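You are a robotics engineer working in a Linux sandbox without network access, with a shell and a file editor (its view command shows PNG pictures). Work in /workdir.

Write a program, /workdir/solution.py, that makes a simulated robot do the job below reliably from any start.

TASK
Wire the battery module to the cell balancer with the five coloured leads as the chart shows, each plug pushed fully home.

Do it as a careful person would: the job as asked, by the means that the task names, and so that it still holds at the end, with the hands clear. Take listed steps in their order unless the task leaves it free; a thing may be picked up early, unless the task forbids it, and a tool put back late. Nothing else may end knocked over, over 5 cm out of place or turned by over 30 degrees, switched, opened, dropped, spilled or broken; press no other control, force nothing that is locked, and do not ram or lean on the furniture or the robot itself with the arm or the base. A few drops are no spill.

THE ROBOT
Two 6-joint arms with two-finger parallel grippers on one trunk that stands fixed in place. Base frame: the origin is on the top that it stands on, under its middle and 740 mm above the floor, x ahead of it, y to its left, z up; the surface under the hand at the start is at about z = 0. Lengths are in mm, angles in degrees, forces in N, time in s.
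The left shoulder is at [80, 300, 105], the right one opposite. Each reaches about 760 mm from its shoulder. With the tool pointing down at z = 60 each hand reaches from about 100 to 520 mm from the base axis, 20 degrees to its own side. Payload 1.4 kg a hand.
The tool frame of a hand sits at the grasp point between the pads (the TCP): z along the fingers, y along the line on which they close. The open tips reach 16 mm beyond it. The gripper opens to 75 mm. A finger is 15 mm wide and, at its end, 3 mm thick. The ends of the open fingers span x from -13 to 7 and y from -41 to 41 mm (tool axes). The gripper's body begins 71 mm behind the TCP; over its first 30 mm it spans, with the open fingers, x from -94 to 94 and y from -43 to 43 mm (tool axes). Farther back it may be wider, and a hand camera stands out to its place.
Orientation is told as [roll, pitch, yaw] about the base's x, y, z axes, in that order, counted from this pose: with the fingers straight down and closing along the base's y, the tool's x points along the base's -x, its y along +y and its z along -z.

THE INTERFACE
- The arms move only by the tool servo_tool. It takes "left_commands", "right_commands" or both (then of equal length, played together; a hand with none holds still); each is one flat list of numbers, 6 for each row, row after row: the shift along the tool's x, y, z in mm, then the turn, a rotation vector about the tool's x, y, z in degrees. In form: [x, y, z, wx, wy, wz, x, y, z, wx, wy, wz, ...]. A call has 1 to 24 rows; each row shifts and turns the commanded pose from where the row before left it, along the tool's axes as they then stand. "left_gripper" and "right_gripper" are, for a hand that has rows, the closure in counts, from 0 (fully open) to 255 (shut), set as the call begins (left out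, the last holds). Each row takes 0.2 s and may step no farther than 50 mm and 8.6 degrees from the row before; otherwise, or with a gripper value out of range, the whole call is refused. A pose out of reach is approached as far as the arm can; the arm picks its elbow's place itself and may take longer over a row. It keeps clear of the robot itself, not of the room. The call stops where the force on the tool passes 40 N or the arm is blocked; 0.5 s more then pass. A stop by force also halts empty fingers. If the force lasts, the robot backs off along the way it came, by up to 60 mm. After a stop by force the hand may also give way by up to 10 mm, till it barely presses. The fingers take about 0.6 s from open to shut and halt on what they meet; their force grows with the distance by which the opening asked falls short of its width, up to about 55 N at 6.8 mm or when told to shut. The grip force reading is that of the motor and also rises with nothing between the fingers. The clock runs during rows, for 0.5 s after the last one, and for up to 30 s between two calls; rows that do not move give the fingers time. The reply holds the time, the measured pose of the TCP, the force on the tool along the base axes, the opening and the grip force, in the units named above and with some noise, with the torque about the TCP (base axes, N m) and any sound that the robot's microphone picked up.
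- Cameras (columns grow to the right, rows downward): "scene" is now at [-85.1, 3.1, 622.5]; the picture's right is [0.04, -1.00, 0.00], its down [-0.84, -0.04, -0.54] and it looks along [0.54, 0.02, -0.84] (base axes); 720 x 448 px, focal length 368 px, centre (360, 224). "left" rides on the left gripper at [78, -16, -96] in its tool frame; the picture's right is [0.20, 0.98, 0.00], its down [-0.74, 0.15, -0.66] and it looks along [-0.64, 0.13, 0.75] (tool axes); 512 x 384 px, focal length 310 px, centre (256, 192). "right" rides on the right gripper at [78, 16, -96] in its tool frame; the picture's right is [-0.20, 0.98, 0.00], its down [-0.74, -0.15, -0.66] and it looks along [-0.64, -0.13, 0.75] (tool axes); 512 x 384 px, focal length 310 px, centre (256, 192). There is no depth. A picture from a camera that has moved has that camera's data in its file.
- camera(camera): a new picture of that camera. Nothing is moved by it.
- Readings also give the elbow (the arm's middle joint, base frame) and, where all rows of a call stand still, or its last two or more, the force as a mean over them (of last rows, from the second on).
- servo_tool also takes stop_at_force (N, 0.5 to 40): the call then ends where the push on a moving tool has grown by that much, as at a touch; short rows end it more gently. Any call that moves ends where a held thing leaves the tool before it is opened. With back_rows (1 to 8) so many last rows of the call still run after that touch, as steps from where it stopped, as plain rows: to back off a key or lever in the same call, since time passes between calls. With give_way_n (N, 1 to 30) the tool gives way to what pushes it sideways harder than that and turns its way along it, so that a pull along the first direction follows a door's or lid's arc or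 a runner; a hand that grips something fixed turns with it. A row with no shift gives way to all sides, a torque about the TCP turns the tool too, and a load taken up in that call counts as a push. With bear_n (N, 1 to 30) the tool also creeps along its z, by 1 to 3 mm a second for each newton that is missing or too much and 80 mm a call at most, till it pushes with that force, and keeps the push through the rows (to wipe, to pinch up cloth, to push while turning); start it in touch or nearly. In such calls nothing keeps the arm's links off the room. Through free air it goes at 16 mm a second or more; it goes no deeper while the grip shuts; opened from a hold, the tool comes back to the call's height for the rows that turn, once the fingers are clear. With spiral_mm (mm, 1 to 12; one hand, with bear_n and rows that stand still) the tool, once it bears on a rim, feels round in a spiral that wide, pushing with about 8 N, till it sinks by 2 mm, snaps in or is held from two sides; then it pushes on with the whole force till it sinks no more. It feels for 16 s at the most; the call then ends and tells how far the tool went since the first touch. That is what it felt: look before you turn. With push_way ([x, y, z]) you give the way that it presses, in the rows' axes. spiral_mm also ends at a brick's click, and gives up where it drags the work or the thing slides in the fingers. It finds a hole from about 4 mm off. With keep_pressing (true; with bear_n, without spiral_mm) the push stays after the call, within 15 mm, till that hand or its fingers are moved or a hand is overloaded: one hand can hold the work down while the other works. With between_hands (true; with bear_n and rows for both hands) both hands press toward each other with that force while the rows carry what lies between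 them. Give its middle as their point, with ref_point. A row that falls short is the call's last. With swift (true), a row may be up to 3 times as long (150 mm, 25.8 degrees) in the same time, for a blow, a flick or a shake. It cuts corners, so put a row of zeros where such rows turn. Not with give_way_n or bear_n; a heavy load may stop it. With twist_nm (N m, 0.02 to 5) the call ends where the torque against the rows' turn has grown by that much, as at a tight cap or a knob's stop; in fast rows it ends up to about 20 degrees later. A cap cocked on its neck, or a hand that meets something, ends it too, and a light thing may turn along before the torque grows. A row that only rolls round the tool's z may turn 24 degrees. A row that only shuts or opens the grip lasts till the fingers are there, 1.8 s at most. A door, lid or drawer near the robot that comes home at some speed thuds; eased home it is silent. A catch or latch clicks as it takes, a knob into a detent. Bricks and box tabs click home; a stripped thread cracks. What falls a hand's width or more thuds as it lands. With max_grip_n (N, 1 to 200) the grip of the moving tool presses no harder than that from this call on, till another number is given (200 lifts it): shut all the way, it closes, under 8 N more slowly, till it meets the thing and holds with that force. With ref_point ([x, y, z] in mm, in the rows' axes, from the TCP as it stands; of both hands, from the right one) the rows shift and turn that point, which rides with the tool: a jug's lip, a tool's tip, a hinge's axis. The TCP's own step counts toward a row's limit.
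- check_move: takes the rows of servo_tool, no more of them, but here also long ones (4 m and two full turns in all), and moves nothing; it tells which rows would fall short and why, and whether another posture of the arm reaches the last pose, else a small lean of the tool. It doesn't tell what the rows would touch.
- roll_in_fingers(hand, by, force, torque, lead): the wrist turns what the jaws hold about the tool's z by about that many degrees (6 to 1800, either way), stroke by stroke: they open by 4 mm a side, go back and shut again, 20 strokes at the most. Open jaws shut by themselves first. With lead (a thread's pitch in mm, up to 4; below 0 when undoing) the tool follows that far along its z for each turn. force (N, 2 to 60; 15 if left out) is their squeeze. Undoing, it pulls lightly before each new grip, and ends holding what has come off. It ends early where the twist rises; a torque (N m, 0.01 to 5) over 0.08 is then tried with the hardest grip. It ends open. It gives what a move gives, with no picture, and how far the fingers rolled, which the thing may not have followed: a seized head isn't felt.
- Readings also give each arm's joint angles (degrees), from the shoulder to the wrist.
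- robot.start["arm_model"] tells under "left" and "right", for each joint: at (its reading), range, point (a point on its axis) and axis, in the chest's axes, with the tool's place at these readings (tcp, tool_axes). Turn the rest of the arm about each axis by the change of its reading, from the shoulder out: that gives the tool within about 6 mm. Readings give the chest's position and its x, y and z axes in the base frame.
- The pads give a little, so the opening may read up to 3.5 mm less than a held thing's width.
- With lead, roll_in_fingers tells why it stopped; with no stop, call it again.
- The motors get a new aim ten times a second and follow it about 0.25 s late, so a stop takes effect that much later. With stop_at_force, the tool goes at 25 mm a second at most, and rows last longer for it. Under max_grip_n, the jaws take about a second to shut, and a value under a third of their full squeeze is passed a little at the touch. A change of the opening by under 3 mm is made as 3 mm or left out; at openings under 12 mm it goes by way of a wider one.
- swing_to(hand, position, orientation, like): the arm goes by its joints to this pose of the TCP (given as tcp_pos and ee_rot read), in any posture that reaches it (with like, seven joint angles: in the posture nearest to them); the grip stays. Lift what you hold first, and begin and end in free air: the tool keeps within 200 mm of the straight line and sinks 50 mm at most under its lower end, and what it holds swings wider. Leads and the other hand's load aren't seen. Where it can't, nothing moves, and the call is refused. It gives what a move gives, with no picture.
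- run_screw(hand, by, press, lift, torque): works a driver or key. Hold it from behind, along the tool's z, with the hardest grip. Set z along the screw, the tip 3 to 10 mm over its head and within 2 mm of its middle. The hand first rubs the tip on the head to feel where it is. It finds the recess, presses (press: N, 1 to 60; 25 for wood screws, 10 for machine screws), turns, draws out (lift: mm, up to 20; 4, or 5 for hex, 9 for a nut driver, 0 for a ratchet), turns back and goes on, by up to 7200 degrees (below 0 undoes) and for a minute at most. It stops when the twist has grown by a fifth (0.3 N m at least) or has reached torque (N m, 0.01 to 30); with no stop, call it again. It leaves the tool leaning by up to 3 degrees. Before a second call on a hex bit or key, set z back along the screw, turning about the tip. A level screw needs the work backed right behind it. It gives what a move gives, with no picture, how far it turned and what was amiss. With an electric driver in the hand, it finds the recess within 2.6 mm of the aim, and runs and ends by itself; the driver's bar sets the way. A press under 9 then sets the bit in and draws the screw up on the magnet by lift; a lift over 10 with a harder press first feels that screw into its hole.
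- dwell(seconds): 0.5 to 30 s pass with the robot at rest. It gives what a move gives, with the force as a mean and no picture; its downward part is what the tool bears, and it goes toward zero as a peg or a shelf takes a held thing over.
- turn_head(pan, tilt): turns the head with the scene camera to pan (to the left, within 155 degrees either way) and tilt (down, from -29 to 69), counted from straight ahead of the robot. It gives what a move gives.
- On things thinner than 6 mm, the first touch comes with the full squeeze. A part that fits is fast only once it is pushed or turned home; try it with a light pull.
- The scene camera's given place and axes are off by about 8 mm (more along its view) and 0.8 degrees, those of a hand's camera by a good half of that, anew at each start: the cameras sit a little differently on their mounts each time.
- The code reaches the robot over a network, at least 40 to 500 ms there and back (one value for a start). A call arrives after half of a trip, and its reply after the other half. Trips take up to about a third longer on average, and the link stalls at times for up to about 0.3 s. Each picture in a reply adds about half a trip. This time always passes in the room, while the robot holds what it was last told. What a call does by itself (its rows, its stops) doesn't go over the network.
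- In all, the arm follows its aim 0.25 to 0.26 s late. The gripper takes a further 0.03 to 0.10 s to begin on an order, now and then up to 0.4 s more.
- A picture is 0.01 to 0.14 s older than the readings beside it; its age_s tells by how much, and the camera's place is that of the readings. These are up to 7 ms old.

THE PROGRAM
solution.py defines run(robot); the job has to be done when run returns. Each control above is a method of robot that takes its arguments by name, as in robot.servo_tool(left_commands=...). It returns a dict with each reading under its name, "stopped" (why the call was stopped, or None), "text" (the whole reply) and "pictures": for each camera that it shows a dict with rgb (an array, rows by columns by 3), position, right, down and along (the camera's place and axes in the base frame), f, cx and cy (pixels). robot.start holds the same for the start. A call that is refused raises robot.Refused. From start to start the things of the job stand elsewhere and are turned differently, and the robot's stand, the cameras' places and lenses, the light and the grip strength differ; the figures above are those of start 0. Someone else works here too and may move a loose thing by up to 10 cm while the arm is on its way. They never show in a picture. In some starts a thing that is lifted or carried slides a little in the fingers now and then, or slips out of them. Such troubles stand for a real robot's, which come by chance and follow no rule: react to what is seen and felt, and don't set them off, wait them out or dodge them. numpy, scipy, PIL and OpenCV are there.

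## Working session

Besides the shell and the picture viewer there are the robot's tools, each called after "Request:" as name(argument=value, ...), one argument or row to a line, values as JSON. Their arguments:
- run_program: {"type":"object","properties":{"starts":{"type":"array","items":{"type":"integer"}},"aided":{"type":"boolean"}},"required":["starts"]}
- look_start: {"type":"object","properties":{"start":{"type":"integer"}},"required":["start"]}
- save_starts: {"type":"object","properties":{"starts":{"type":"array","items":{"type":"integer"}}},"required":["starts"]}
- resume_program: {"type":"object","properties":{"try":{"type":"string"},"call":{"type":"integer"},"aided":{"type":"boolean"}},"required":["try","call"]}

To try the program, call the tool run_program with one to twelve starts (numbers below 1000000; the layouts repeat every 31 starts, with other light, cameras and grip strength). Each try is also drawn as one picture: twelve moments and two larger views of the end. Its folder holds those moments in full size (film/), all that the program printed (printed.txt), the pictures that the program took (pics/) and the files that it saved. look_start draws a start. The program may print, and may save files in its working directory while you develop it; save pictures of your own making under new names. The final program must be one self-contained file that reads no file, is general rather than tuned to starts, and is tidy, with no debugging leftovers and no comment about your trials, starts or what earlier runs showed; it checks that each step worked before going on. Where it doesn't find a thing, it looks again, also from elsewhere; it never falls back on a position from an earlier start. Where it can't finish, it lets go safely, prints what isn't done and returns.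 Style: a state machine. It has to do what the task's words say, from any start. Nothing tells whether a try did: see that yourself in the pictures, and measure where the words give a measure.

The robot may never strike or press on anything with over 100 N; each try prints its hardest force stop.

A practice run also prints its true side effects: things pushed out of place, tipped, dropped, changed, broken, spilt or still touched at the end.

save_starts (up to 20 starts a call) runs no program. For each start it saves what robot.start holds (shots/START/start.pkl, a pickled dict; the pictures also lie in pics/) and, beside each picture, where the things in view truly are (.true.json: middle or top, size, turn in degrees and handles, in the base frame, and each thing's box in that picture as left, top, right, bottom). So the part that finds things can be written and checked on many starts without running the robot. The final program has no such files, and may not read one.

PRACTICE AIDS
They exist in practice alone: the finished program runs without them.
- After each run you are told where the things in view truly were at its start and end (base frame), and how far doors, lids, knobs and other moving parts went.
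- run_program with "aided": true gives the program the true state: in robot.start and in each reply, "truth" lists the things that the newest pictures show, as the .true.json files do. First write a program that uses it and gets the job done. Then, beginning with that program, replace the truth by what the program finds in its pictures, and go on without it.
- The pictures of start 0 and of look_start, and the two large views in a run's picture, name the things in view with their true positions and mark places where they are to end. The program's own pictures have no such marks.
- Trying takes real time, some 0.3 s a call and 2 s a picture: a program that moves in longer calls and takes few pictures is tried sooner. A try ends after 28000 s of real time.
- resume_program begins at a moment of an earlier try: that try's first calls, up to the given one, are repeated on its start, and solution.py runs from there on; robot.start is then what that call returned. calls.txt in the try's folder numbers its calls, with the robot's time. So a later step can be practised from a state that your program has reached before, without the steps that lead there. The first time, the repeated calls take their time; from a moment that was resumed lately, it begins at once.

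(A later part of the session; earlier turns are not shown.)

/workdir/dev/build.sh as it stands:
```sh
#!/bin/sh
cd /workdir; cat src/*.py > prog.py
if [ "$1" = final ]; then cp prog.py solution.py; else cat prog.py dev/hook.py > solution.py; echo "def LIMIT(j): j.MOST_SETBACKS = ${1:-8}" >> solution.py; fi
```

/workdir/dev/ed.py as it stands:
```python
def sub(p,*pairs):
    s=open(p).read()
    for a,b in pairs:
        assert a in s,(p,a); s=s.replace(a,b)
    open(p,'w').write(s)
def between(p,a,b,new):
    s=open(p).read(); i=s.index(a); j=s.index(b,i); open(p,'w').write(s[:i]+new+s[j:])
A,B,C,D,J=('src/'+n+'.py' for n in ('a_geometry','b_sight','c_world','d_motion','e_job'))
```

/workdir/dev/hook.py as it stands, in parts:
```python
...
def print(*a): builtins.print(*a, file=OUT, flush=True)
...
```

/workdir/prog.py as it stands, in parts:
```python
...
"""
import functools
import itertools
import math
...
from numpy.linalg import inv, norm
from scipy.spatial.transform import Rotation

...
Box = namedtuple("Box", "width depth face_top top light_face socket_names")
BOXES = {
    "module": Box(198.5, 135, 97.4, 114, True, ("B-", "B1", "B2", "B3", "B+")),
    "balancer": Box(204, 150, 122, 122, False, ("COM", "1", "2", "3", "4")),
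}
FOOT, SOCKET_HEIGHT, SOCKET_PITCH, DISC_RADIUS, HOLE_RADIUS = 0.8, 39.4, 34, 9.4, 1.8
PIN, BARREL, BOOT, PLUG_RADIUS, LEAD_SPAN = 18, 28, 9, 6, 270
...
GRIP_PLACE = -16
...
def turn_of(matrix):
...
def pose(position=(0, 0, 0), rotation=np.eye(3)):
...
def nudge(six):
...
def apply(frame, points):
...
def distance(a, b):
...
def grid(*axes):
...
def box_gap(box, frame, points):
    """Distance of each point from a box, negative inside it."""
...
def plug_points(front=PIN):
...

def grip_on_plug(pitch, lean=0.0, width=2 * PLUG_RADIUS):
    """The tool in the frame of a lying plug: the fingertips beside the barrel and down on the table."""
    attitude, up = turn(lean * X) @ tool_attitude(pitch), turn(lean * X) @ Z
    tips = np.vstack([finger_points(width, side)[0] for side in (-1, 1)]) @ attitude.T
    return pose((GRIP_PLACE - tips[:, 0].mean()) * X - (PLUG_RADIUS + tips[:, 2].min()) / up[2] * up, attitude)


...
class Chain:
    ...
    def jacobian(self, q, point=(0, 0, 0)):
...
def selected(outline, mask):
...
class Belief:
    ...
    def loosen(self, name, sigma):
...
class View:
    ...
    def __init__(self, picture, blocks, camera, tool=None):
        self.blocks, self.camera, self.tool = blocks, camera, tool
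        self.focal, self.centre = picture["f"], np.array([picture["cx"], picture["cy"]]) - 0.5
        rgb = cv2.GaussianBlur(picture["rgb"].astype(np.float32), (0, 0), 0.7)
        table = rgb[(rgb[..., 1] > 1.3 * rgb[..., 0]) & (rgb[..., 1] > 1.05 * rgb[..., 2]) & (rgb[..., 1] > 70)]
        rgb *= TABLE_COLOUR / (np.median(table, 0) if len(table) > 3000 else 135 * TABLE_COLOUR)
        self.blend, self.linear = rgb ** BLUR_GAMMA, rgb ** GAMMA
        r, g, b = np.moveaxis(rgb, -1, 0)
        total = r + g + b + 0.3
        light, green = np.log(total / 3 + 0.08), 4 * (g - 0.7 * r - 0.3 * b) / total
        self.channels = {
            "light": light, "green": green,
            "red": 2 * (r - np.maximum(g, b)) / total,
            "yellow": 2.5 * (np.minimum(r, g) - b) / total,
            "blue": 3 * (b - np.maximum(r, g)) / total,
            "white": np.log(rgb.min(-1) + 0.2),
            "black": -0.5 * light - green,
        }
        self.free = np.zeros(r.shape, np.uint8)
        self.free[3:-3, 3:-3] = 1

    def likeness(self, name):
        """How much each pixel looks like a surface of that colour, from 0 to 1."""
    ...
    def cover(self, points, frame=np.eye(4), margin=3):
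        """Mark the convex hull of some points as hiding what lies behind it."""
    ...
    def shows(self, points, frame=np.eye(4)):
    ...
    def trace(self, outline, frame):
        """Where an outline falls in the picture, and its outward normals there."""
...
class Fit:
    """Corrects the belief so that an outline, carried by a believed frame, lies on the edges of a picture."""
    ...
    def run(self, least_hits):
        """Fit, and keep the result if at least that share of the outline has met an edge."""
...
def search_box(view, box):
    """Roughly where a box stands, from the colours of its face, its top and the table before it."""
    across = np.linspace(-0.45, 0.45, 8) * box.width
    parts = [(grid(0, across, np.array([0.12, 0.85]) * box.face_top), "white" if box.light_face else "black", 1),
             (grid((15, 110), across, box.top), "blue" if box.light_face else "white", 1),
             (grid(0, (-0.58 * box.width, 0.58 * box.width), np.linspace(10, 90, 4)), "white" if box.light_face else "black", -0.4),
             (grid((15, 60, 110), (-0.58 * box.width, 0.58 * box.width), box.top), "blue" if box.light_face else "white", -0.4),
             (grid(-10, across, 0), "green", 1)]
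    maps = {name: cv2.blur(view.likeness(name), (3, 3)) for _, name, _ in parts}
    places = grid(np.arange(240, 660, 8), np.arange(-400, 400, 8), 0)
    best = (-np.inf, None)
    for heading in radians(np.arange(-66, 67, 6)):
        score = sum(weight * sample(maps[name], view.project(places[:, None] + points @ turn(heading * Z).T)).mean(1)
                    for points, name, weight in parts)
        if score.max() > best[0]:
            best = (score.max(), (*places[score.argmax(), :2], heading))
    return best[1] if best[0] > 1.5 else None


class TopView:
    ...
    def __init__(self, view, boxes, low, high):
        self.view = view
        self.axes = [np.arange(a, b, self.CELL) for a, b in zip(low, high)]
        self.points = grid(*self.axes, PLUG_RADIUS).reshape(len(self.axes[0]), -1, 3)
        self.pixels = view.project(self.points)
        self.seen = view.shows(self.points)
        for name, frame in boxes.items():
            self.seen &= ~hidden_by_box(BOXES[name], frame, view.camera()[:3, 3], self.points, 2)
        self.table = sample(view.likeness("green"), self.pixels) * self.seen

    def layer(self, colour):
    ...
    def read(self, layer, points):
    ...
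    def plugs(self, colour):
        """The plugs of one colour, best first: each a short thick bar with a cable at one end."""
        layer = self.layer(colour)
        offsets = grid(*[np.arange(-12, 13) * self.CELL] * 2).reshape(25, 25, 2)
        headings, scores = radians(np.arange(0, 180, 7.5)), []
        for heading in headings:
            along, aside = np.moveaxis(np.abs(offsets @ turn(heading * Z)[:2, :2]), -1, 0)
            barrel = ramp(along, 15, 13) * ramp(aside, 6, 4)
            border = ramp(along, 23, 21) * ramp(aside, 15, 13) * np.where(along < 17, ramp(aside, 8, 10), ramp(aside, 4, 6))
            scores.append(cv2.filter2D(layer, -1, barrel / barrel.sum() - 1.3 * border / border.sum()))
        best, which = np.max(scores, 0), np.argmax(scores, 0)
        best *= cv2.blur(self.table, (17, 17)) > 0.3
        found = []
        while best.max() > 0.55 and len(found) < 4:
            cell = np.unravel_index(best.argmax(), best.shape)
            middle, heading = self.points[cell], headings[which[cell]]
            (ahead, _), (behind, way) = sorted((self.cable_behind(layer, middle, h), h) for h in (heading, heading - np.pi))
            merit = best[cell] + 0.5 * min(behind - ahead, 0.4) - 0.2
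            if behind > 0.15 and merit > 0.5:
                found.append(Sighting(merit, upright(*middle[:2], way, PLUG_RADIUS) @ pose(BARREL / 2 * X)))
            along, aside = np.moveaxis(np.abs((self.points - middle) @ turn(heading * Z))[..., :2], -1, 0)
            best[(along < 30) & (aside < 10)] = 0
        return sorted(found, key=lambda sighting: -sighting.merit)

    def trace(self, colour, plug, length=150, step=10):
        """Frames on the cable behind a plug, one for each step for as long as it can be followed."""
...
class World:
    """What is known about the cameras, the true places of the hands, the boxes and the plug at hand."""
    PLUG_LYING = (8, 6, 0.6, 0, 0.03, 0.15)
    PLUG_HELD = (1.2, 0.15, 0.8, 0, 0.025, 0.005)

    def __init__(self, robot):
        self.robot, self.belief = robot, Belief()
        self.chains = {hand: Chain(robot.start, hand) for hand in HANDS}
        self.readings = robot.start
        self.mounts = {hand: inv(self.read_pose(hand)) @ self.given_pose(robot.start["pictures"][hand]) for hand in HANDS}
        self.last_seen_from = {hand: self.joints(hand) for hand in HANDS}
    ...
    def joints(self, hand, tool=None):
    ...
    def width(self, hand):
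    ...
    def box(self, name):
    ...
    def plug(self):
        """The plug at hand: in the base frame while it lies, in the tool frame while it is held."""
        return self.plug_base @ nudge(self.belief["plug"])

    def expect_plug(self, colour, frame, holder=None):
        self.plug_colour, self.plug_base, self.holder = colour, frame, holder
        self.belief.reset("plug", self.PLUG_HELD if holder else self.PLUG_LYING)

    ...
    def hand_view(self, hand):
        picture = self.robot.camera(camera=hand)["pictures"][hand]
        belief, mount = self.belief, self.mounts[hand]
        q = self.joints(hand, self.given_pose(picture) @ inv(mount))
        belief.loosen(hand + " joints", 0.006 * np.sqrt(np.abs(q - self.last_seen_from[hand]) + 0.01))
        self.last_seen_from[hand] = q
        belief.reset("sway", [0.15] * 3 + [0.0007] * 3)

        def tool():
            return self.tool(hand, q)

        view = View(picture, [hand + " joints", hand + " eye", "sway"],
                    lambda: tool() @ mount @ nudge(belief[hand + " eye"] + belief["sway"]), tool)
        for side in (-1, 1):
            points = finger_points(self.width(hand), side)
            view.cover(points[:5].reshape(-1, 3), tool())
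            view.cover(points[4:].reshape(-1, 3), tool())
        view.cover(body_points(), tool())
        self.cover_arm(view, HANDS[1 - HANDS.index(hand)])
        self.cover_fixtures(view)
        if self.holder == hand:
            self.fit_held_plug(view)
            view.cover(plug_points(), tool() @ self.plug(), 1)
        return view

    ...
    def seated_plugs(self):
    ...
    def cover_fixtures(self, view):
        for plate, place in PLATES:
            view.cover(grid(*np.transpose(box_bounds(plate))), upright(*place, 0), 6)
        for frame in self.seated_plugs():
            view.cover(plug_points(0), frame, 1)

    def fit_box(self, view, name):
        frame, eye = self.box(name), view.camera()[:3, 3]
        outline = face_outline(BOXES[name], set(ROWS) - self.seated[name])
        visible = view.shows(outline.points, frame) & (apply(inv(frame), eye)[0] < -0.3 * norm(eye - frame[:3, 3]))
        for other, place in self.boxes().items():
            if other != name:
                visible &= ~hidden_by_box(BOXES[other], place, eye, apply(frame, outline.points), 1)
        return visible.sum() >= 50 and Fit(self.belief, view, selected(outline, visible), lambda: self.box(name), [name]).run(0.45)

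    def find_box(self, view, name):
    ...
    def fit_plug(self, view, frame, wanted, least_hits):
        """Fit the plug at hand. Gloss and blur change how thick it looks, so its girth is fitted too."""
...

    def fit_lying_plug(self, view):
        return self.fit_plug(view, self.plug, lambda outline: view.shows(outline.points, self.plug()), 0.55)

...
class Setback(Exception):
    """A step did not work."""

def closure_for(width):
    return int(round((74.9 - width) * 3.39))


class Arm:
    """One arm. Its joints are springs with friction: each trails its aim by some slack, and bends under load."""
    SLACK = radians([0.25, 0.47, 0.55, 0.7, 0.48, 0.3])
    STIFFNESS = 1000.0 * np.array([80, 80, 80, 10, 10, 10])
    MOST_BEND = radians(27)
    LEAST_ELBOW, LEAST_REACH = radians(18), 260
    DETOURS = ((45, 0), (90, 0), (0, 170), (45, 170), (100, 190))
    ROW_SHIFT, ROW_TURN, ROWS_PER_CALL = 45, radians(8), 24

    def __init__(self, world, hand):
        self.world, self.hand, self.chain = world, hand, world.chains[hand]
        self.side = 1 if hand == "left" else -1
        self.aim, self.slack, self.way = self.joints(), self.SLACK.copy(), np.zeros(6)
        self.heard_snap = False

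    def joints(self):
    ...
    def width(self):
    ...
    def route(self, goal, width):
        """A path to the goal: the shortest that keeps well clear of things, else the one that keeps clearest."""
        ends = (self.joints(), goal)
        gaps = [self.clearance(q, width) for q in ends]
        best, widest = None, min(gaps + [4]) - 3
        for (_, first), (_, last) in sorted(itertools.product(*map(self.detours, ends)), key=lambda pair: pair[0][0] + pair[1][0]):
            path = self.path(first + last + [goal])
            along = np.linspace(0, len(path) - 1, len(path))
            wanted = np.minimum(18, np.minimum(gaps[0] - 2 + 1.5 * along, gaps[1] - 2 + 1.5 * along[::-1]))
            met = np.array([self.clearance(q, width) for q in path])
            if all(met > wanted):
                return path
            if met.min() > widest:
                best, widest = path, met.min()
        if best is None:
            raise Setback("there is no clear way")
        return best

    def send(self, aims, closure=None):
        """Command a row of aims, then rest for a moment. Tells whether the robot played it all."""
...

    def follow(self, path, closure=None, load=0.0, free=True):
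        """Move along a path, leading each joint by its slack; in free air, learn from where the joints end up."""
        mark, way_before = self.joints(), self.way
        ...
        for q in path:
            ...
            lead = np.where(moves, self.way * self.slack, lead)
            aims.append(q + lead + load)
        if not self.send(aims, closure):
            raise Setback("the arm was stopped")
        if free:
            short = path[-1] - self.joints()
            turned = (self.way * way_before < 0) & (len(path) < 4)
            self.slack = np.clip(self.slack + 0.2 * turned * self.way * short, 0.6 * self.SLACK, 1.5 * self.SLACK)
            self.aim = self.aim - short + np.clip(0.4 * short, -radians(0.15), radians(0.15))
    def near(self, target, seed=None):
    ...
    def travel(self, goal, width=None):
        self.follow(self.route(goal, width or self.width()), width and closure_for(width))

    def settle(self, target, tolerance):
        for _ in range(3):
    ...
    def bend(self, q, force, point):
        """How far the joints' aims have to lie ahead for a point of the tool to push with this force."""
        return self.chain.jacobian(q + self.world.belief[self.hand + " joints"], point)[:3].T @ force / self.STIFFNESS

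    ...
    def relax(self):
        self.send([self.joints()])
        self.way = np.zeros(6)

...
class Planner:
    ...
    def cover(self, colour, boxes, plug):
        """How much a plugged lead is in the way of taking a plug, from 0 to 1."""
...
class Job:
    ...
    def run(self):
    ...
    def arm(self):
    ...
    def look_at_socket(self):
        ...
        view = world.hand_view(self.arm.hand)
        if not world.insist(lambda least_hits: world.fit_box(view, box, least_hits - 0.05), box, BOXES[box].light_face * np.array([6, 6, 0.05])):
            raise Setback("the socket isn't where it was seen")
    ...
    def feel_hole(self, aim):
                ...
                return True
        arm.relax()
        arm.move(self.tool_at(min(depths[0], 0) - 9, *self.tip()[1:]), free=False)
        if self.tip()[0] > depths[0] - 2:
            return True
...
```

```bash
cd /workdir && cat dev/hook.py dev/sum.sh dev/seg.sh dev/stats.py dev/plan.py dev/pic.py dev/replay.py
```

```text
# ================= dev hook =================
import builtins, pickle, time, traceback, os
np.set_printoptions(suppress=True, linewidth=200, precision=1)
OUT = open(os.environ.get('OUTF', 'out.txt'), 'w')
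def print(*a): builtins.print(*a, file=OUT, flush=True)
class Rec:
    def __init__(s, robot):
        s.r, s.start, s.Refused, s.log, s.truth = robot, robot.start, robot.Refused, [('start', {}, robot.start)], robot.start.get('truth')
        s.module = None
    def __getattr__(s, name):
        def call(**k):
            r = getattr(s.r, name)(**k); s.log.append((name, k, r)); s.truth = r.get('truth') or s.truth
            for t in s.truth or []:
                if 'module' in t['name']:
                    m = (*t['centre'][:2], t['yaw'])
                    if s.module and m != s.module: print('      !! module moved', s.module, m) if norm(np.subtract(m, s.module)) > 2.5 else None
                    s.module = m
            if r.get('stopped'): print('      !! stop', r['stopped'][:110])
            if 'out of reach' in r['text']: print('      !!', [l for l in r['text'].splitlines() if 'out of reach' in l][0][40:200])
            if r.get('heard'): print('      heard', r['heard'])
            return r
        return call
    def save(s):
        out = []
        for n, k, r in s.log:
            r = dict(r); r['pictures'] = {c: dict(p, rgb=cv2.imencode('.png', np.asarray(p['rgb']))[1]) for c, p in (r.get('pictures') or {}).items()}
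            out.append((n, k, r))
        pickle.dump(out, open('log.pkl', 'wb')); pickle.dump(REC, open('rec.pkl', 'wb'))
JOB = None; REC = []; STATE = ['']; BAL = []
def brief(F): return f"({F[0,3]:.0f} {F[1,3]:.0f} {F[2,3]:.0f} h{np.degrees(heading_of(F)):.0f})"
def true_box(name):
    if name == 'module':
        m = JOB.robot.module
        return m and upright(m[0], m[1], radians(m[2] + 90)) @ pose(-67.5 * X)
    if not BAL:
        b = JOB.world.belief['balancer']
        BAL.append(upright(min((419.5, 369.5), key=lambda v: abs(v - b[0])), round((b[1] + 38) / 50) * 50 - 38, 0) if abs(b[2]) < .2 else JOB.world.box('balancer'))
    return BAL[0]
def true_plug(colour, near):
    T = [t for t in (JOB.robot.truth or []) if t['name'] == colour + ' banana plug']
    if not T: return None
    t = min(T, key=lambda t: norm(np.array(t['centre']) - near[:3, 3]))
    return upright(*t['centre'][:2], radians(t['yaw'] + 90), t['centre'][2]) @ pose(rotation=turn(radians(90 - t['tilt']) * Y)) @ pose((9.5, 0, 0))
def note(kind, **more):
    j = JOB; w = j.world
    if not isinstance(j.task, (Plugging, Pressing)): return ''
    F = j.arm.tool() @ w.plug() if w.holder else w.plug()
    S = j.socket(); bel = inv(S) @ F; G = true_plug(j.task.colour, F); B = true_box(j.task.box) if G is not None else None
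    tru = None if B is None else inv(B @ socket_in_box(j.planner.rows[j.task.colour])) @ G
    REC.append(dict(kind=kind, state=STATE[0], call=len(j.robot.log) - 1, hand=j.task.hand, colour=j.task.colour, box=j.task.box, lean=j.task.lean, q=j.arm.joints(), aim=j.arm.aim.copy(),
                    way=j.arm.way.copy(), off=w.belief[j.task.hand + ' joints'].copy(), plug=w.plug(), bel=bel, tru=tru, held=bool(w.holder), **more))
    tip = apply(bel, PIN * X)
    if tru is None: return f"tip {tip}"
    if not w.holder: return f"err {(inv(tru) @ bel)[:3, 3]} {np.degrees(heading_of(inv(tru) @ bel)):.1f}"
    return f"tip {tip} true {apply(tru, PIN * X)} p{np.degrees(-tru[2, 0]):.0f} h{np.degrees(heading_of(tru)):.0f}"
def wrap(cls, name, after):
    f = getattr(cls, name)
    def g(s, *a, **k):
        r = f(s, *a, **k); after(s, r, *a, **k); return r
    g.__name__ = name; setattr(cls, name, g)
def state(name):
    f = getattr(Job, name)
    def g(s):
        print(f"[{len(s.robot.log)-1}] t={s.world.readings['time']} {name}"); STATE[0] = name
        r = f(s)
        if name == 'survey' and s.task:
            t = s.task; print('  == TASK', type(t).__name__[:5], t.colour, f'cover {s.planner.cover_now(t.colour, t.place):.1f}', brief(t.place), t.hand, *((t.box, 'lean', round(np.degrees(t.lean))) if not isinstance(t, Drawing) else ('DRAW to', brief(t.goal))), 'cost', round(t.cost))
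        if name in ('approach', 'grasp', 'carry', 'push_home'): print('    ', note(name), 'w', s.arm.width(), s.world.belief['plug'][:3], np.degrees(s.world.belief['plug'][4:]))
        if name == 'calibrate_hands': true_box('balancer'); print('    ', *[brief(b) for b in s.world.boxes().values()], *[np.degrees(s.world.belief[h + ' joints']) for h in HANDS], *[s.world.belief[h + ' eye'][:3] for h in HANDS])
        return r
    g.__name__ = name; setattr(Job, name, g)
for n in 'clear_view study_bench calibrate_hands survey approach grasp carry enter push_home let_go recover set_down inspect draw_clear withdraw regrip give_up'.split():
    if hasattr(Job, n): state(n)
FITS = []
_fit = Fit.run
def fit_run(s, least):
    F0 = inv(s.view.camera()) @ s.frame(); r = _fit(s, least); d = inv(F0) @ inv(s.view.camera()) @ s.frame()
    what = [n for n, sl in s.belief.slots.items() if sl[0] in s.slots and n not in s.view.blocks] or ['fingers']
    print(f"      fit[{len(JOB.robot.log)-1}] {what[0]} n={len(s.outline.points)} hits={s.hits:.2f} {'ok' if r else 'REJ'} d={d[:3,3]} {np.degrees(turn_of(d[:3,:3]))}")
    if os.environ.get('FITS'): FITS.append((len(JOB.robot.log) - 1, what[0], s.view.project(s.outline.points, s.frame()), r, s.view))
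    return r
Fit.run = fit_run
MOVES = []
def after_follow(s, r, path, closure=None, free=True):
    e = s.tool()[:3, 3] - s.tool(path[-1])[:3, 3]
    print(f"      move n={len(path)} at {s.tool()[:3,3]} err {e}", note('move', goal=path[-1], free=free) if STATE[0] == 'enter' else '')
wrap(Arm, 'follow', after_follow)
wrap(Job, 'push', lambda s, r, d, f, *a: print(f"      push {f} {note('push', force=f)} F {s.world.readings[s.task.hand+'_contact_force']} bend {np.degrees(s.arm.aim-s.arm.joints())[3:5]}"))
wrap(Job, 'look_at_socket', lambda s, r: print('      looked', note('look')))
wrap(Arm, 'creep', lambda s, r, p, *T: print('      creep err', apply(s.tool(), p) - apply(T[-1], p), note('creep') if STATE[0] == 'enter' else ''))
wrap(World, 'fit_loose_plug', lambda s, r, v, *a: print('      lying', note('lying')))
wrap(Job, 'feel_hole', lambda s, r, a: print('    feel', a, r, note('feel', result=r)))
wrap(TopView, 'plugs', lambda s, r, c: print('      plugs', c, ' '.join(f"{x.merit:.2f}{brief(x.frame)}" for x in r)))
def run(robot):
    global JOB
    rec = Rec(robot); JOB = Job(rec); t0 = time.process_time()
    if 'LIMIT' in globals(): LIMIT(JOB)
    try: JOB.run()
    except Exception: print(traceback.format_exc())
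    finally:
        print('END t', JOB.world.readings['time'], 'cpu', round(time.process_time() - t0), 'setbacks', JOB.setbacks)
        builtins.print('seated', sum(map(len, JOB.world.seated.values())), 'setbacks', JOB.setbacks)
        if not os.environ.get('OUTF'): rec.save()
#!/bin/sh
# short account of runs: tasks, setbacks, stops
for d in runs/$1*; do echo "##### $d"; grep -E "== TASK|^[a-z_]+: |!!|Not done|All ten|END|Traceback|Error" $d/out.txt | cut -c1-${2:-150}; done
#!/bin/sh
# seg.sh RUN FROM TO : log between two call numbers, shortened
awk -v a=$2 -v b=$3 '/^\[/{n=substr($1,2)+0} n>=a&&n<b' runs/$1/out.txt | sed -E 's/ +/ /g; s/\[ /[/g'
# stats.py RUN... : believed minus true, per attempt
import sys,pickle,glob; sys.path.insert(0,'.')
from prog import *
np.set_printoptions(suppress=True,precision=1,linewidth=220,formatter={'float':'{:5.1f}'.format})
def tip(F): return apply(F,PIN*X)
for d in sorted(sum([glob.glob(f'runs/{a}*') for a in sys.argv[1:]],[])):
    R=pickle.load(open(d+'/rec.pkl','rb')); print(d); line=''
    for i,r in enumerate(R):
        if r['tru'] is None: continue
        if r['kind']=='lying':
            if i==0 or R[i-1]['kind']!='approach': print(line) if line else None; line=f"{r['call']:3d} {r['colour'][:3]} {r['hand'][0]}{r['box'][0]}{np.degrees(r['lean']):3.0f}"; looks=0
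            else: line+=f" lying{(inv(r['tru'])@r['bel'])[:3,3]}"
        if r['kind']=='look' and r['state']=='enter':
            looks+=1
            if looks==2: line+=f" look{tip(r['bel'])-tip(r['tru'])} z{r['plug'][:3,3][2]:.1f}"
        if r['kind']=='push' and r['force'][0]==4 and looks<=2: line+=f" 4N true{tip(r['tru'])} bel {tip(r['bel'])[0]:.1f}"
        if r['kind']=='push' and r['force'][0]==10 and looks<=2: line+=f" 10N {tip(r['tru'])[0]:.1f} bel {tip(r['bel'])[0]:.1f}"
        if r['kind']=='push_home': line+=f" tries {looks//2} F{max(x['force'][0] for x in R[max(i-11,0):i] if x['kind']=='push')}"
    print(line)
# offline: plan every lead in every layout from its start picture, and try the routes
import sys,pickle,json,time; sys.path.insert(0,'.')
from prog import *
np.set_printoptions(suppress=True,precision=0,linewidth=200)
B=pickle.load(open('tmp/boxes.pkl','rb')); ROW=dict(black=0,white=1,yellow=2,blue=3,red=4)
def brief(F): return f"({F[0,3]:.0f} {F[1,3]:.0f} h{np.degrees(heading_of(F)):.0f})"
class R: pass
for s in map(int,sys.argv[1:]) if sys.argv[1:] else range(31):
    r=R(); r.start=pickle.load(open(f'shots/{s}/start.pkl','rb')); w=World(r); arms={h:Arm(w,h) for h in HANDS}
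    for n,F in zip(BOXES,B[s]): w.belief.reset(n,(1,1,.01),(F[0,3],F[1,3],heading_of(F)))
    v=w.scene_view(r.start['pictures']['scene']); [w.fit_box(v,n) for n in BOXES]; top=TopView(v,w.boxes(),(60,-560),(700,560))
    P=Planner(w,arms,ROW); T=json.load(open(f'shots/{s}/pics/000_scene.true.json'))['things']; out=f'{s}: '; t0=time.time()
    for c in COLOURS:
        plugs=[(upright(*t['centre'][:2],radians(t['yaw']+90),6)@pose((9.5,0,0)),top) for t in T if t['name']==c+' banana plug']
        if len(plugs)<2: out+=f' {c}:{len(plugs)}seen'
        for k in range(2):
            t=P.next_task(c,plugs)
            if t is None: out+=f' {c} NONE'; break
            a=arms[t.hand]
            def go(q0,q1,width):
                a.joints=lambda: q0
                try: p=a.route(q1,width); g=min(a.clearance(q,width) for q in p); return f'[{g:.0f}]' if g<6 else ''
                except Setback: return '[NOWAY]'
            if isinstance(t,Drawing): out+=f' {c} DRAW {t.hand[0]}{brief(t.place)}->{brief(t.goal)} c{t.cost:.0f}'+go(a.parked(),a.solve(shifted(t.place@t.grip,45*Z)),32); break
            S=P.socket(c,t.box); f=[f for f,l in P.ways_to_push(a,S) if l==t.lean][0]
            out+=f" {c[:3]}:{t.hand[0]}{t.box[0]}{np.degrees(t.lean):.0f}"+(f'(F{f:.0f})' if f<31 else '')+go(a.parked(),t.glance,23)
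            w.expect_plug(c,HELD,t.hand); q1=a.solve(a.raised(shifted(t.place@t.grip,25*Z-12*t.place[:3,0]),44,t.glance),t.glance); q2=a.solve(S@pose((-40,0,35))@rolled(t.lean)@inv(HELD))
            out+=go(q1,q2,11) if q1 is not None else '[LIFT]'; w.holder=None; w.seated[t.box].add(ROW[c])
            inward,_,up=(S@rolled(t.lean))[:3,:3].T; q3=a.solve(a.raised(shifted(S@rolled(t.lean)@inv(HELD),20*up-26*inward),45,q2),q2); out+=go(q3,a.parked(),19) if q3 is not None else '[OFF]'
            plugs=[p for p in plugs if p[0] is not t.place]
    print(out,f'{time.time()-t0:.0f}s',flush=True)
# pic.py RUN call[:x0,y0,x1,y1] ... : recorded pictures side by side (hand pictures turned upright)
import sys,pickle,glob; sys.path.insert(0,'.'); import numpy as np, cv2
L=pickle.load(open(glob.glob(f'runs/{sys.argv[1]}*')[0]+'/log.pkl','rb')); out=[]
for a in sys.argv[2:]:
    i=int(a.split(':')[0])
    while not L[i][2]['pictures']: i+=1
    c,p=list(L[i][2]['pictures'].items())[0]; im=cv2.imdecode(p['rgb'],1)[...,::-1]; im=(255*(im/255.)**.8).astype(np.uint8)
    if c!='scene': im=im[::-1,::-1]
    if ':' in a: x0,y0,x1,y1=map(int,a.split(':')[1].split(',')); im=im[y0:y1,x0:x1]
    k=min(600/im.shape[1],420/im.shape[0]); im=cv2.resize(im,None,fx=k,fy=k,interpolation=cv2.INTER_CUBIC); im=np.pad(im,((0,420-im.shape[0]),(0,600-im.shape[1]),(0,0)))
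    cv2.putText(im,f'{i} {c}',(3,16),0,.55,(255,255,0),1,cv2.LINE_AA); out.append(im)
cols=2 if len(out)<5 else 3; out+=[0*out[0]]*(-len(out)%cols); cv2.imwrite('tmp/a.png',np.vstack([np.hstack(out[i:i+cols]) for i in range(0,len(out),cols)]))
# replay.py RUN [call:what ...] : run the present program against a recorded run, draw the chosen fits
import sys,pickle,os; sys.path.insert(0,'.'); os.environ['OUTF']='tmp/replay.txt'; os.environ['FITS']='1'
import importlib.util, glob
d=glob.glob(f'runs/{sys.argv[1]}*')[0]
own=os.environ.get('OWN')
spec=importlib.util.spec_from_file_location('S', d+'/solution.py' if own else 'solution.py'); S=importlib.util.module_from_spec(spec); spec.loader.exec_module(S)
import numpy as np, cv2; from tools_m import montage
L=pickle.load(open(d+'/log.pkl','rb'))
def dec(r):
    r=dict(r); r['pictures']={c:dict(p,rgb=cv2.imdecode(p['rgb'],1)) for c,p in r['pictures'].items()}; return r
want=[a.split(':') for a in sys.argv[2:]]; last=max([int(w[0]) for w in want]+[0]) or int(os.environ.get('LAST',len(L)))
class End(BaseException): pass
class Play:
    class Refused(Exception): pass
    def __init__(s): s.start=dec(L[0][2]); s.i=0
    def __getattr__(s,name):
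        def f(**k):
            s.i+=1
            if s.i>=len(L) or s.i>last: raise End
            if L[s.i][0]!=name or L[s.i][1].get('camera')!=k.get('camera'): print('diverged at',s.i,name,L[s.i][0]); raise End
            return dec(L[s.i][2])
        return f
try: S.run(Play())
except End: pass
ims=[];lab=[]
for w in want:
    i=int(w[0]); pics=dec(L[i][2])['pictures']; c=list(pics)[0]; im=pics[c]['rgb'][...,::-1].copy()
    F=[f for f in S.FITS if f[0]==i and (len(w)<2 or f[1].startswith(w[1]))]
    im=(255*(im/255.)**.75).astype(np.uint8)
    if len(w)>1 and F:
        P=np.vstack([f[2] for f in F]); P=P[(P>0).all(1)]; lo=np.maximum(P.min(0)-25,0).astype(int); hi=(P.max(0)+25).astype(int)
    else: lo,hi=np.zeros(2,int),np.array(im.shape[1::-1])
    im=im[lo[1]:hi[1],lo[0]:hi[0]]; k=min(640/im.shape[1],480/im.shape[0]); im=cv2.resize(im,None,fx=k,fy=k,interpolation=cv2.INTER_CUBIC)
    for f in F:
        for p in f[2]: cv2.circle(im,tuple(np.round(((p-lo+.5)*k-.5)*8).astype(int).tolist()),10,(255,0,255) if f[3] else (0,140,255),-1,cv2.LINE_AA,3)
    ims.append(im if c=='scene' else im[::-1,::-1]); lab.append(':'.join(w))
if ims: montage(ims,3 if len(ims)>4 else 2,'tmp/a.png',1 if len(ims)<7 else .85,lab)
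```

```bash
cd /workdir && cat > tmp/edit1.py <<'EOF'
import sys; sys.path.insert(0,'dev')
from ed import *
sub(A,
 ('Box(198.5, 135, 97.4, 114,','Box(198.2, 135, 98, 114,'),
 ('Box(204, 150, 122, 122,','Box(204.5, 150, 122.7, 122.7,'),
 ('= 0.8, 39.4, 34, 9.4, 1.8','= 1.9, 40, 34, 9.35, 2.2'),
 ('import functools\n','import copy\nimport functools\n'),
 ('from scipy.spatial.transform','from scipy.linalg import null_space\nfrom scipy.optimize import nnls\nfrom scipy.spatial.transform'))
sub(B,
 ('''        self.seen = view.shows(self.points)
''','''        self.seen, self.shaded = view.shows(self.points), np.zeros(self.points.shape[:2], bool)
'''),
 ('''self.points, 2)
        self.table''','''self.points, 2)
            self.shaded |= box_gap(BOXES[name], frame, self.points) < 14
        self.table'''),
 ('''        best *= cv2.blur(self.table, (17, 17)) > 0.3
''','''        best *= (cv2.blur(self.table, (17, 17)) > 0.3) & ~(self.shaded & (colour == "black"))
'''))
between(C,'    PLUG_LYING =','\n    def __init__','''    # Spreads of a plug's pose about its grip place: when first seen and by how much it may have moved, on the table and in the hand.
    LYING, NUDGED = (8, 6, 0.6, 0, 0.03, 0.15), (3, 3, 0, 0, 0, 0.1)
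    HELD, CREEPING, SLIPPED = (1.2, 0.15, 0.8, 0, 0.025, 0.005), (0.3, 0, 0.2, 0, 0.008, 0.001), (4, 0, 2.5, 0, 0.2, 0)
    IN_SOCKET = (4, 0.3, 0.3, 0, 0.02, 0.02)
    BOX_SHOVED, GEAR_PLAY = (6, 6, 0.05), radians([0.2, 0, 0, 0, 0, 0])
''')
sub(C,
 ('''        return self.plug_base @ nudge(self.belief["plug"])
''','''        return self.plug_base @ pose(GRIP_PLACE * X) @ nudge(self.belief["plug"]) @ pose(-GRIP_PLACE * X)
'''),
 ('def expect_plug(self, colour, frame, holder=None):','def expect_plug(self, colour, frame, spread, holder=None):'),
 ('self.PLUG_HELD if holder else self.PLUG_LYING','spread'),
 ('0.006 * np.sqrt(np.abs(q - self.last_seen_from[hand]) + 0.01))','0.006 * np.sqrt(np.abs(q - self.last_seen_from[hand]) + 0.01) + self.GEAR_PLAY)'),
 ('''        for frame in self.seated_plugs():
            view.cover(plug_points(0), frame, 1)

    def fit_box(self, view, name):
''','''        view.free_of_fixtures = view.free.copy()
        for frame in self.seated_plugs():
            view.cover(plug_points(0), frame, 1)

    def insist(self, fit, block, spread):
        """Fit a thing where it is believed to be; failing that, allow that it has moved, if the picture is clear about it."""
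        if fit(0.5):
            return True
        cov = self.belief.cov.copy()
        self.belief.loosen(block, spread)
        if fit(0.62):
            return True
        self.belief.cov = cov
        return False

    def fit_box(self, view, name, least_hits=0.5):
'''),
 ('''        return visible.sum() >= 50 and Fit(self.belief, view, selected(outline, visible), lambda: self.box(name), [name]).run(0.45)
''','''        return visible.sum() >= 50 and Fit(self.belief, view, selected(outline, visible), lambda: self.box(name), [name]).run(least_hits)
'''))
s=open(C).read(); s=s[:s.index('    def fit_lying_plug')]+'''    def fit_loose_plug(self, view, least_hits=0.5):
        return self.fit_plug(view, self.plug, lambda outline: view.shows(outline.points, self.plug()), least_hits)

    def fit_held_plug(self, view):
        def frame():
            return view.tool() @ self.plug()

        def clear_of_fingers(outline):
            return np.abs(view.trace(outline, frame())[1][:, 1]) > 0.6

        self.belief.loosen("plug", self.CREEPING)
        return self.insist(lambda least_hits: self.fit_plug(view, frame, clear_of_fingers, least_hits + 0.1), "plug", self.SLIPPED)

    def plug_gap(self, view, colour, socket):
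        """How far a plug stands out of its socket; None if it can't be made out there."""
        view = copy.copy(view)
        view.free = view.free_of_fixtures
        for guess in (0, 7, 14):
            self.expect_plug(colour, socket @ pose(-guess * X), self.IN_SOCKET)
            if self.fit_loose_plug(view, 0.6):
                return -(inv(socket) @ self.plug())[0, 3]
        return None


'''
open(C,'w').write(s)
sub(B,('''        self.free[3:-3, 3:-3] = 1
''','''        self.free[3:-3, 3:-3] = 1
        self.free_of_fixtures = self.free
'''))
sub(D,
 ('''def closure_for''','''class HeldBack(Setback):
    """A lead keeps the hand from following."""


def closure_for'''),
 ('''(45, 170), (100, 190))
''','''(45, 170), (100, 190), (-50, 190))
    RUN_UP, MOST_LAG = radians(0.5), 22
    STEERING_WEIGHT = np.array([1, 1, 1, 15, 15, 15.0])
'''),
 ('''else the one that keeps clearest."""''','''else the one that keeps clearest, or None."""'''),
 ('''        if best is None:
            raise Setback("there is no clear way")
        return best''','''        return best'''),
 ('def follow(self, path, closure=None, load=0.0, free=True):','def follow(self, path, closure=None, free=True):'),
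 ('aims.append(q + lead + load)','aims.append(q + lead)'),
 ('''        if free:
            short =''','''        if free:
            if distance(self.tool(), self.tool(path[-1])) > self.MOST_LAG:
                raise HeldBack("the hand is held back")
            short ='''),
 ('''        self.follow(self.route(goal, width or self.width()), width and closure_for(width))
''','''        path = None if goal is None else self.route(goal, width or self.width())
        if path is None:
            raise Setback("there is no clear way")
        self.follow(path, width and closure_for(width))
'''),
 ('''self.chain.jacobian(q + self.world.belief[self.hand + " joints"], point)[:3].T @ force''','''self.steering(q, point)[:3].T @ force'''))
between(D,'    def settle','    def grip','''    def steering(self, q, point):
        """How each joint shifts a point of the tool and turns the tool, the turn weighted as a length."""
        return self.chain.jacobian(q + self.world.belief[self.hand + " joints"], point) * self.STEERING_WEIGHT[:, None]

    def run_up(self, target, onward, point):
        """Go to a pose in such a way that the joints can creep on from there, and steer a little, without turning back."""
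        q = self.near(target)
        steering = self.steering(q, point)
        wishes = [20 * onward] + [5 * onward + 1.5 * side * across for across in null_space([onward]).T for side in (-1, 1)]
        way = min(grid(*[(-1, 1)] * 6), key=lambda way: sum(nnls(steering * way, np.r_[wish, 0, 0, 0])[1] for wish in wishes))
        self.follow(self.path([q - way * self.RUN_UP]) + [q - share * way * self.RUN_UP for share in (1, 0.5, 0)])

    def creep(self, point, *targets):
        """Bring a point of the tool exactly to its places, in small steps for which no joint turns back through its slack."""
        q, path = self.joints(), []
        self.aim = q + self.way * self.slack
        for target in targets:
            start, length = q, distance(self.tool(q), target)
            for _ in range(2):
                tool, steering = self.tool(q), self.steering(q, point)
                wish = np.r_[apply(target, point) - apply(tool, point), turn_of(target[:3, :3] @ tool[:3, :3].T)] * self.STEERING_WEIGHT
                q = start + self.way * nnls(steering * self.way, wish + steering @ (q - start))[0]
            path += list(np.linspace(start, q, int(length / 3) + 2)[1:])
        if not self.send([q + self.way * self.slack for q in path]):
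            raise Setback("the arm was stopped")

''')
sub(J,('box, least_hits - 0.05), box, BOXES[box].light_face * np.array([6, 6, 0.05])):','box, least_hits), box, World.BOX_SHOVED):'),
 ('''        arm.relax()
        arm.relax()
''','''        arm.relax()
'''))
sub(D,('''        self.send([self.joints()])
        self.way''','''        """Take the push off. The joints spring back as it goes, so their aims follow them once more."""
        for _ in range(2):
            self.send([self.joints()])
        self.way'''))
sub(C,('''    def fit_box(self, view, name, least_hits=0.5):''','''    def fit_box(self, view, name, least_hits=0.45):'''))
EOF
python3 tmp/edit1.py && sh dev/build.sh 8 && python3 -c "import solution" && (python3 -m pyflakes prog.py 2>&1 | head) ; rm -f out.txt
```

```text
python3.13: No module named pyflakes
```

Request:
run_program(
  starts=[0,3],
  aided=true,
)

```text
start 0: the program ran to its end; ended at 624 s after 358 calls; force stops 1, the hardest at 40 N; side effects: none; picture: runs/015_start0/film.png
truly, at the start (base frame, mm): black balance lead middle [173.0, 129.0, 2.0]; black banana plug middle [279.0, 155.0, 6.0], turned -95.0 degrees; black banana plug middle [274.0, 86.0, 6.0], turned -95.0 degrees; white balance lead middle [139.0, -25.0, 4.0]; white banana plug middle [240.0, 18.0, 6.0], turned -85.0 degrees; white banana plug middle [246.0, -51.0, 6.0], turned -85.0 degrees; yellow balance lead middle [299.0, 389.0, 2.0]; yellow banana plug middle [407.0, 372.0, 6.0], turned -117.0 degrees; yellow banana plug middle [375.0, 310.0, 6.0], turned -117.0 degrees; blue balance lead middle [330.0, -330.0, 2.0]; blue banana plug middle [399.0, -245.0, 6.0], turned -57.0 degrees; blue banana plug middle [437.0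, -303.0, 6.0], turned -57.0 degrees; red balance lead middle [201.0, 20.0, 2.0]; red banana plug middle [305.0, 55.0, 6.0], turned -90.0 degrees; red banana plug middle [305.0, -15.0, 6.0], turned -90.0 degrees; tapped module middle [463.0, 122.0, 57.0], turned -93.0 degrees
truly, at the end (base frame, mm): black balance lead middle [286.0, 94.0, 22.0]; black banana plug middle [388.0, 193.0, 40.0], turned -92.0 degrees; black banana plug middle [360.0, -20.0, 40.0], turned -90.0 degrees; white balance lead middle [287.0, 63.0, 19.0]; white banana plug middle [388.0, 159.0, 40.0], turned -92.0 degrees; white banana plug middle [360.0, -54.0, 40.0], turned -90.0 degrees; yellow balance lead middle [305.0, 16.0, 38.0]; yellow banana plug middle [386.0, 125.0, 40.0], turned -92.0 degrees; yellow banana plug middle [360.0, -88.0, 40.0], turned 89.0 degrees; blue balance lead middle [315.0, -2.0, 32.0]; blue banana plug middle [385.0, 92.0, 40.0], turned -93.0 degrees; blue banana plug middle [360.0, -122.0, 40.0], turned -90.0 degrees; red balance lead middle [284.0, -43.0, 19.0]; red banana plug middle [383.0, 58.0, 40.0], turned -92.0 degrees; red banana plug middle [360.0, -156.0, 40.0], turned -90.0 degrees
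seated 10 setbacks 3

start 3: the program ran to its end; ended at 543 s after 321 calls; force stops 0; side effects: none; picture: runs/015_start3/film.png
truly, at the start (base frame, mm): black balance lead middle [210.0, 125.0, 2.0]; black banana plug middle [320.0, 135.0, 6.0], turned -103.0 degrees; black banana plug middle [304.0, 67.0, 6.0], turned -103.0 degrees; white balance lead middle [175.0, -129.0, 3.0]; white banana plug middle [249.0, -48.0, 6.0], turned -60.0 degrees; white banana plug middle [284.0, -108.0, 6.0], turned -61.0 degrees; yellow balance lead middle [356.0, 261.0, 2.0]; yellow banana plug middle [444.0, 326.0, 6.0], turned -72.0 degrees; yellow banana plug middle [465.0, 260.0, 6.0], turned -72.0 degrees; blue balance lead middle [263.0, -337.0, 2.0]; blue banana plug middle [341.0, -260.0, 6.0], turned -64.0 degrees; blue banana plug middle [372.0, -323.0, 6.0], turned -64.0 degrees; red balance lead middle [257.0, -32.0, 2.0]; red banana plug middle [361.0, 5.0, 6.0], turned -89.0 degrees; red banana plug middle [362.0, -65.0, 6.0], turned -89.0 degrees; tapped module middle [502.0, 70.0, 57.0], turned -90.0 degrees
truly, at the end (base frame, mm): black balance lead middle [328.0, 42.0, 20.0]; black banana plug middle [425.0, 138.0, 40.0], turned -90.0 degrees; black banana plug middle [410.0, -70.0, 40.0], turned -90.0 degrees; white balance lead middle [328.0, 1.0, 18.0]; white banana plug middle [425.0, 104.0, 40.0], turned -90.0 degrees; white banana plug middle [410.0, -104.0, 40.0], turned -90.0 degrees; yellow balance lead middle [350.0, -41.0, 35.0]; yellow banana plug middle [425.0, 70.0, 40.0], turned -90.0 degrees; yellow banana plug middle [410.0, -138.0, 40.0], turned -91.0 degrees; blue balance lead middle [351.0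, -59.0, 31.0]; blue banana plug middle [425.0, 36.0, 40.0], turned 90.0 degrees; blue banana plug middle [410.0, -172.0, 40.0], turned -90.0 degrees; red balance lead middle [328.0, -103.0, 19.0]; red banana plug middle [425.0, 2.0, 40.0], turned -90.0 degrees; red banana plug middle [410.0, -206.0, 40.0], turned -90.0 degrees
seated 10 setbacks 0
```

```bash
cd /workdir; cp -r src tmp/src_015; sh dev/sum.sh 015; grep -hE "^(module|balancer) " runs/015*/out.txt | sed 's/np.float64//g' | python3 -c "
import sys,re
for l in sys.stdin: print(re.sub(r'\(?(-?\d+\.\d)\d+\)?',r'\1',l))"; grep -h "feel" runs/015*/out.txt | cut -c1-140
```

```text
##### runs/015_start0
  == TASK Plugg red cover 0.0 (312 56 6 h0) left module lean 15 cost 5
      !! stop stopped in row 2 (left hand): the force on the tool passed its limit at 40 N (the readings are from after the 
  == TASK Press red cover 0.0 (387 60 40 h-3) right module lean 0 cost 0
regrip: the plug can't be made out in its socket
  == TASK Press red cover 0.0 (385 56 40 h-3) left module lean 15 cost 10
regrip: the plug can't be made out in its socket
  == TASK Plugg black cover 0.0 (284 152 6 h-7) left module lean 42 cost 12
  == TASK Plugg red cover 0.0 (314 -16 6 h0) left balancer lean 0 cost 9
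  == TASK Plugg white cover 0.0 (258 -14 6 h0) right module lean 0 cost 7
  == TASK Plugg black cover 0.0 (276 76 6 h-45) left balancer lean 0 cost -3
  == TASK Plugg white cover 0.0 (242 -66 6 h-82) left balancer lean 0 cost 6
  == TASK Plugg red cover 0.0 (339 51 6 h53) right module lean 0 cost 5
  == TASK Plugg blue cover 0.0 (434 -303 6 h30) right balancer lean -15 cost -11
  == TASK Plugg blue cover 0.0 (333 -221 6 h-52) right module lean 0 cost -7
  == TASK Plugg yellow cover 0.0 (412 367 6 h-30) left module lean 30 cost -4
  == TASK Plugg yellow cover 0.0 (377 297 6 h23) left balancer lean 0 cost -10
All ten plugs are home.
END t 623.9 cpu 32 setbacks 3
##### runs/015_start3
  == TASK Plugg red cover 0.0 (368 4 6 h0) left module lean 0 cost 0
  == TASK Plugg white cover 0.0 (284 -101 6 h30) right balancer lean -30 cost 11
  == TASK Plugg red cover 0.0 (380 -62 6 h7) right balancer lean -42 cost 16
  == TASK Plugg black cover 0.0 (326 140 6 h-7) right module lean 0 cost 14
  == TASK Plugg black cover 0.0 (313 57 6 h-38) left balancer lean 0 cost 0
  == TASK Plugg white cover 2.0 (317 -54 6 h60) right module lean 0 cost 3
  == TASK Plugg blue cover 0.0 (389 -315 6 h23) right balancer lean -42 cost 5
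  == TASK Plugg blue cover 0.0 (356 -242 6 h-15) right module lean 0 cost -10
  == TASK Plugg yellow cover 0.0 (451 341 6 h23) left module lean 30 cost 0
  == TASK Plugg yellow cover 0.0 (449 257 6 h53) left balancer lean 0 cost -6
All ten plugs are home.
END t 542.7 cpu 29 setbacks 0
module {'black': [0.8, 1.1, 1.2], 'red': [-0.1, -0.1, -0.0], 'white': [-0.2, -0.1, 0.0], 'yellow': [-0.2, -0.0, -0.0], 'blue': [-0.3, -0.3, -0.2]}

balancer {'black': [-0.1, -0.2, -0.2], 'red': [0.1, -0.0, 0.3], 'white': [-0.4, -0.0, 0.0], 'yellow': [0.3, 0.0, 0.2], 'blue': [0.3, 0.0, 0.2]}

module {'black': [-0.3, -0.0, -0.0], 'red': [-0.0, 0.0, -0.0], 'white': [-0.3, -0.0, -0.1], 'yellow': [-0.2, -0.0, -0.0], 'blue': [-0.1, -0.1, -0.2]}

balancer {'black': [-0.3, -0.3, -0.2], 'red': [-0.0, -0.1, -0.3], 'white': [-0.1, -0.2, -0.2], 'yellow': [-0.3, -0.3, -0.2], 'blue': [0.5, 0.4, 0.3]}

    feel (0, 0.3) True tip [10.3  2.7  0.9] true [5.4 0.2 0.5] p-1 h-0
    feel (0, 0.3) True tip [18.1  0.9  1.3] true [12.3  0.2  0. ] p-0 h1
    feel (0, 0.3) True tip [20.7  4.   0.4] true [13.  0.  0.] p-0 h0
    feel (0, 0.3) True tip [26.3 -6.1  1. ] true [18.1  0.   0.5] p-1 h-0
    feel (0, 0.3) True tip [20.5  3.5  1.2] true [14.  0.  0.] p-0 h0
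    feel (0, 0.3) True tip [20.5  3.3  0.5] true [13.   0.  -0.5] p-1 h0
    feel (0, 0.3) True tip [19.6 -5.7  1.8] true [13.5  0.1 -0.5] p-1 h1
    feel (0, 0.3) True tip [18.  -4.3  2.2] true [13.   0.   0.5] p-1 h0
    feel (0, 0.3) True tip [19.6 -5.9  1.7] true [12.7 -0.4 -0.5] p-1 h-0
    feel (0, 0.3) True tip [15.9  1.4  0.9] true [12.9  0.2 -0.5] p-1 h1
    feel (0, 0.3) True tip [24.5  3.3  1.2] true [-37.    0.    0.5] p-1 h180
    feel (0, 0.3) False tip [-11.6   0.4  -9.9] true [-11.    1.5  -8.6] p-3 h-1
    feel (0, 0.3) True tip [19.9  4.1  1.5] true [16.   0.   0.5] p-1 h0
    feel (0, 0.3) True tip [15.8  0.8  1.1] true [14.   0.5  0.5] p-1 h1
    feel (0, 0.3) True tip [16.5  1.1  1.1] true [14.  0.  0.] p-0 h0
    feel (0, 0.3) False tip [-12.3 -12.3 -31.1] true [ -9.  -15.  -33.5] p1 h0
    feel (0, 0.3) True tip [18.1 -1.5  1.5] true [14.   0.   0.5] p-1 h0
    feel (0, 0.3) True tip [20.8  5.5  1.1] true [14.  -0.5  0.5] p-1 h-1
    feel (0, 0.3) True tip [19.  -0.7  3.1] true [18.  0.  0.] p-0 h0
    feel (0, 0.3) True tip [15.8  0.8  1. ] true [14.  0.  0.] p-0 h0
    feel (0, 0.3) True tip [22.4 -1.2  3.4] true [-37.   0.   0.] p-0 h180
    feel (0, 0.3) True tip [16.4  3.8  1.9] true [13.  0. -0.] p-2 h0
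    feel (0, 0.3) True tip [23.2  5.9  1.8] true [18.  0.  0.] p-0 h0
```

View /workdir/runs/015_start0/film.png

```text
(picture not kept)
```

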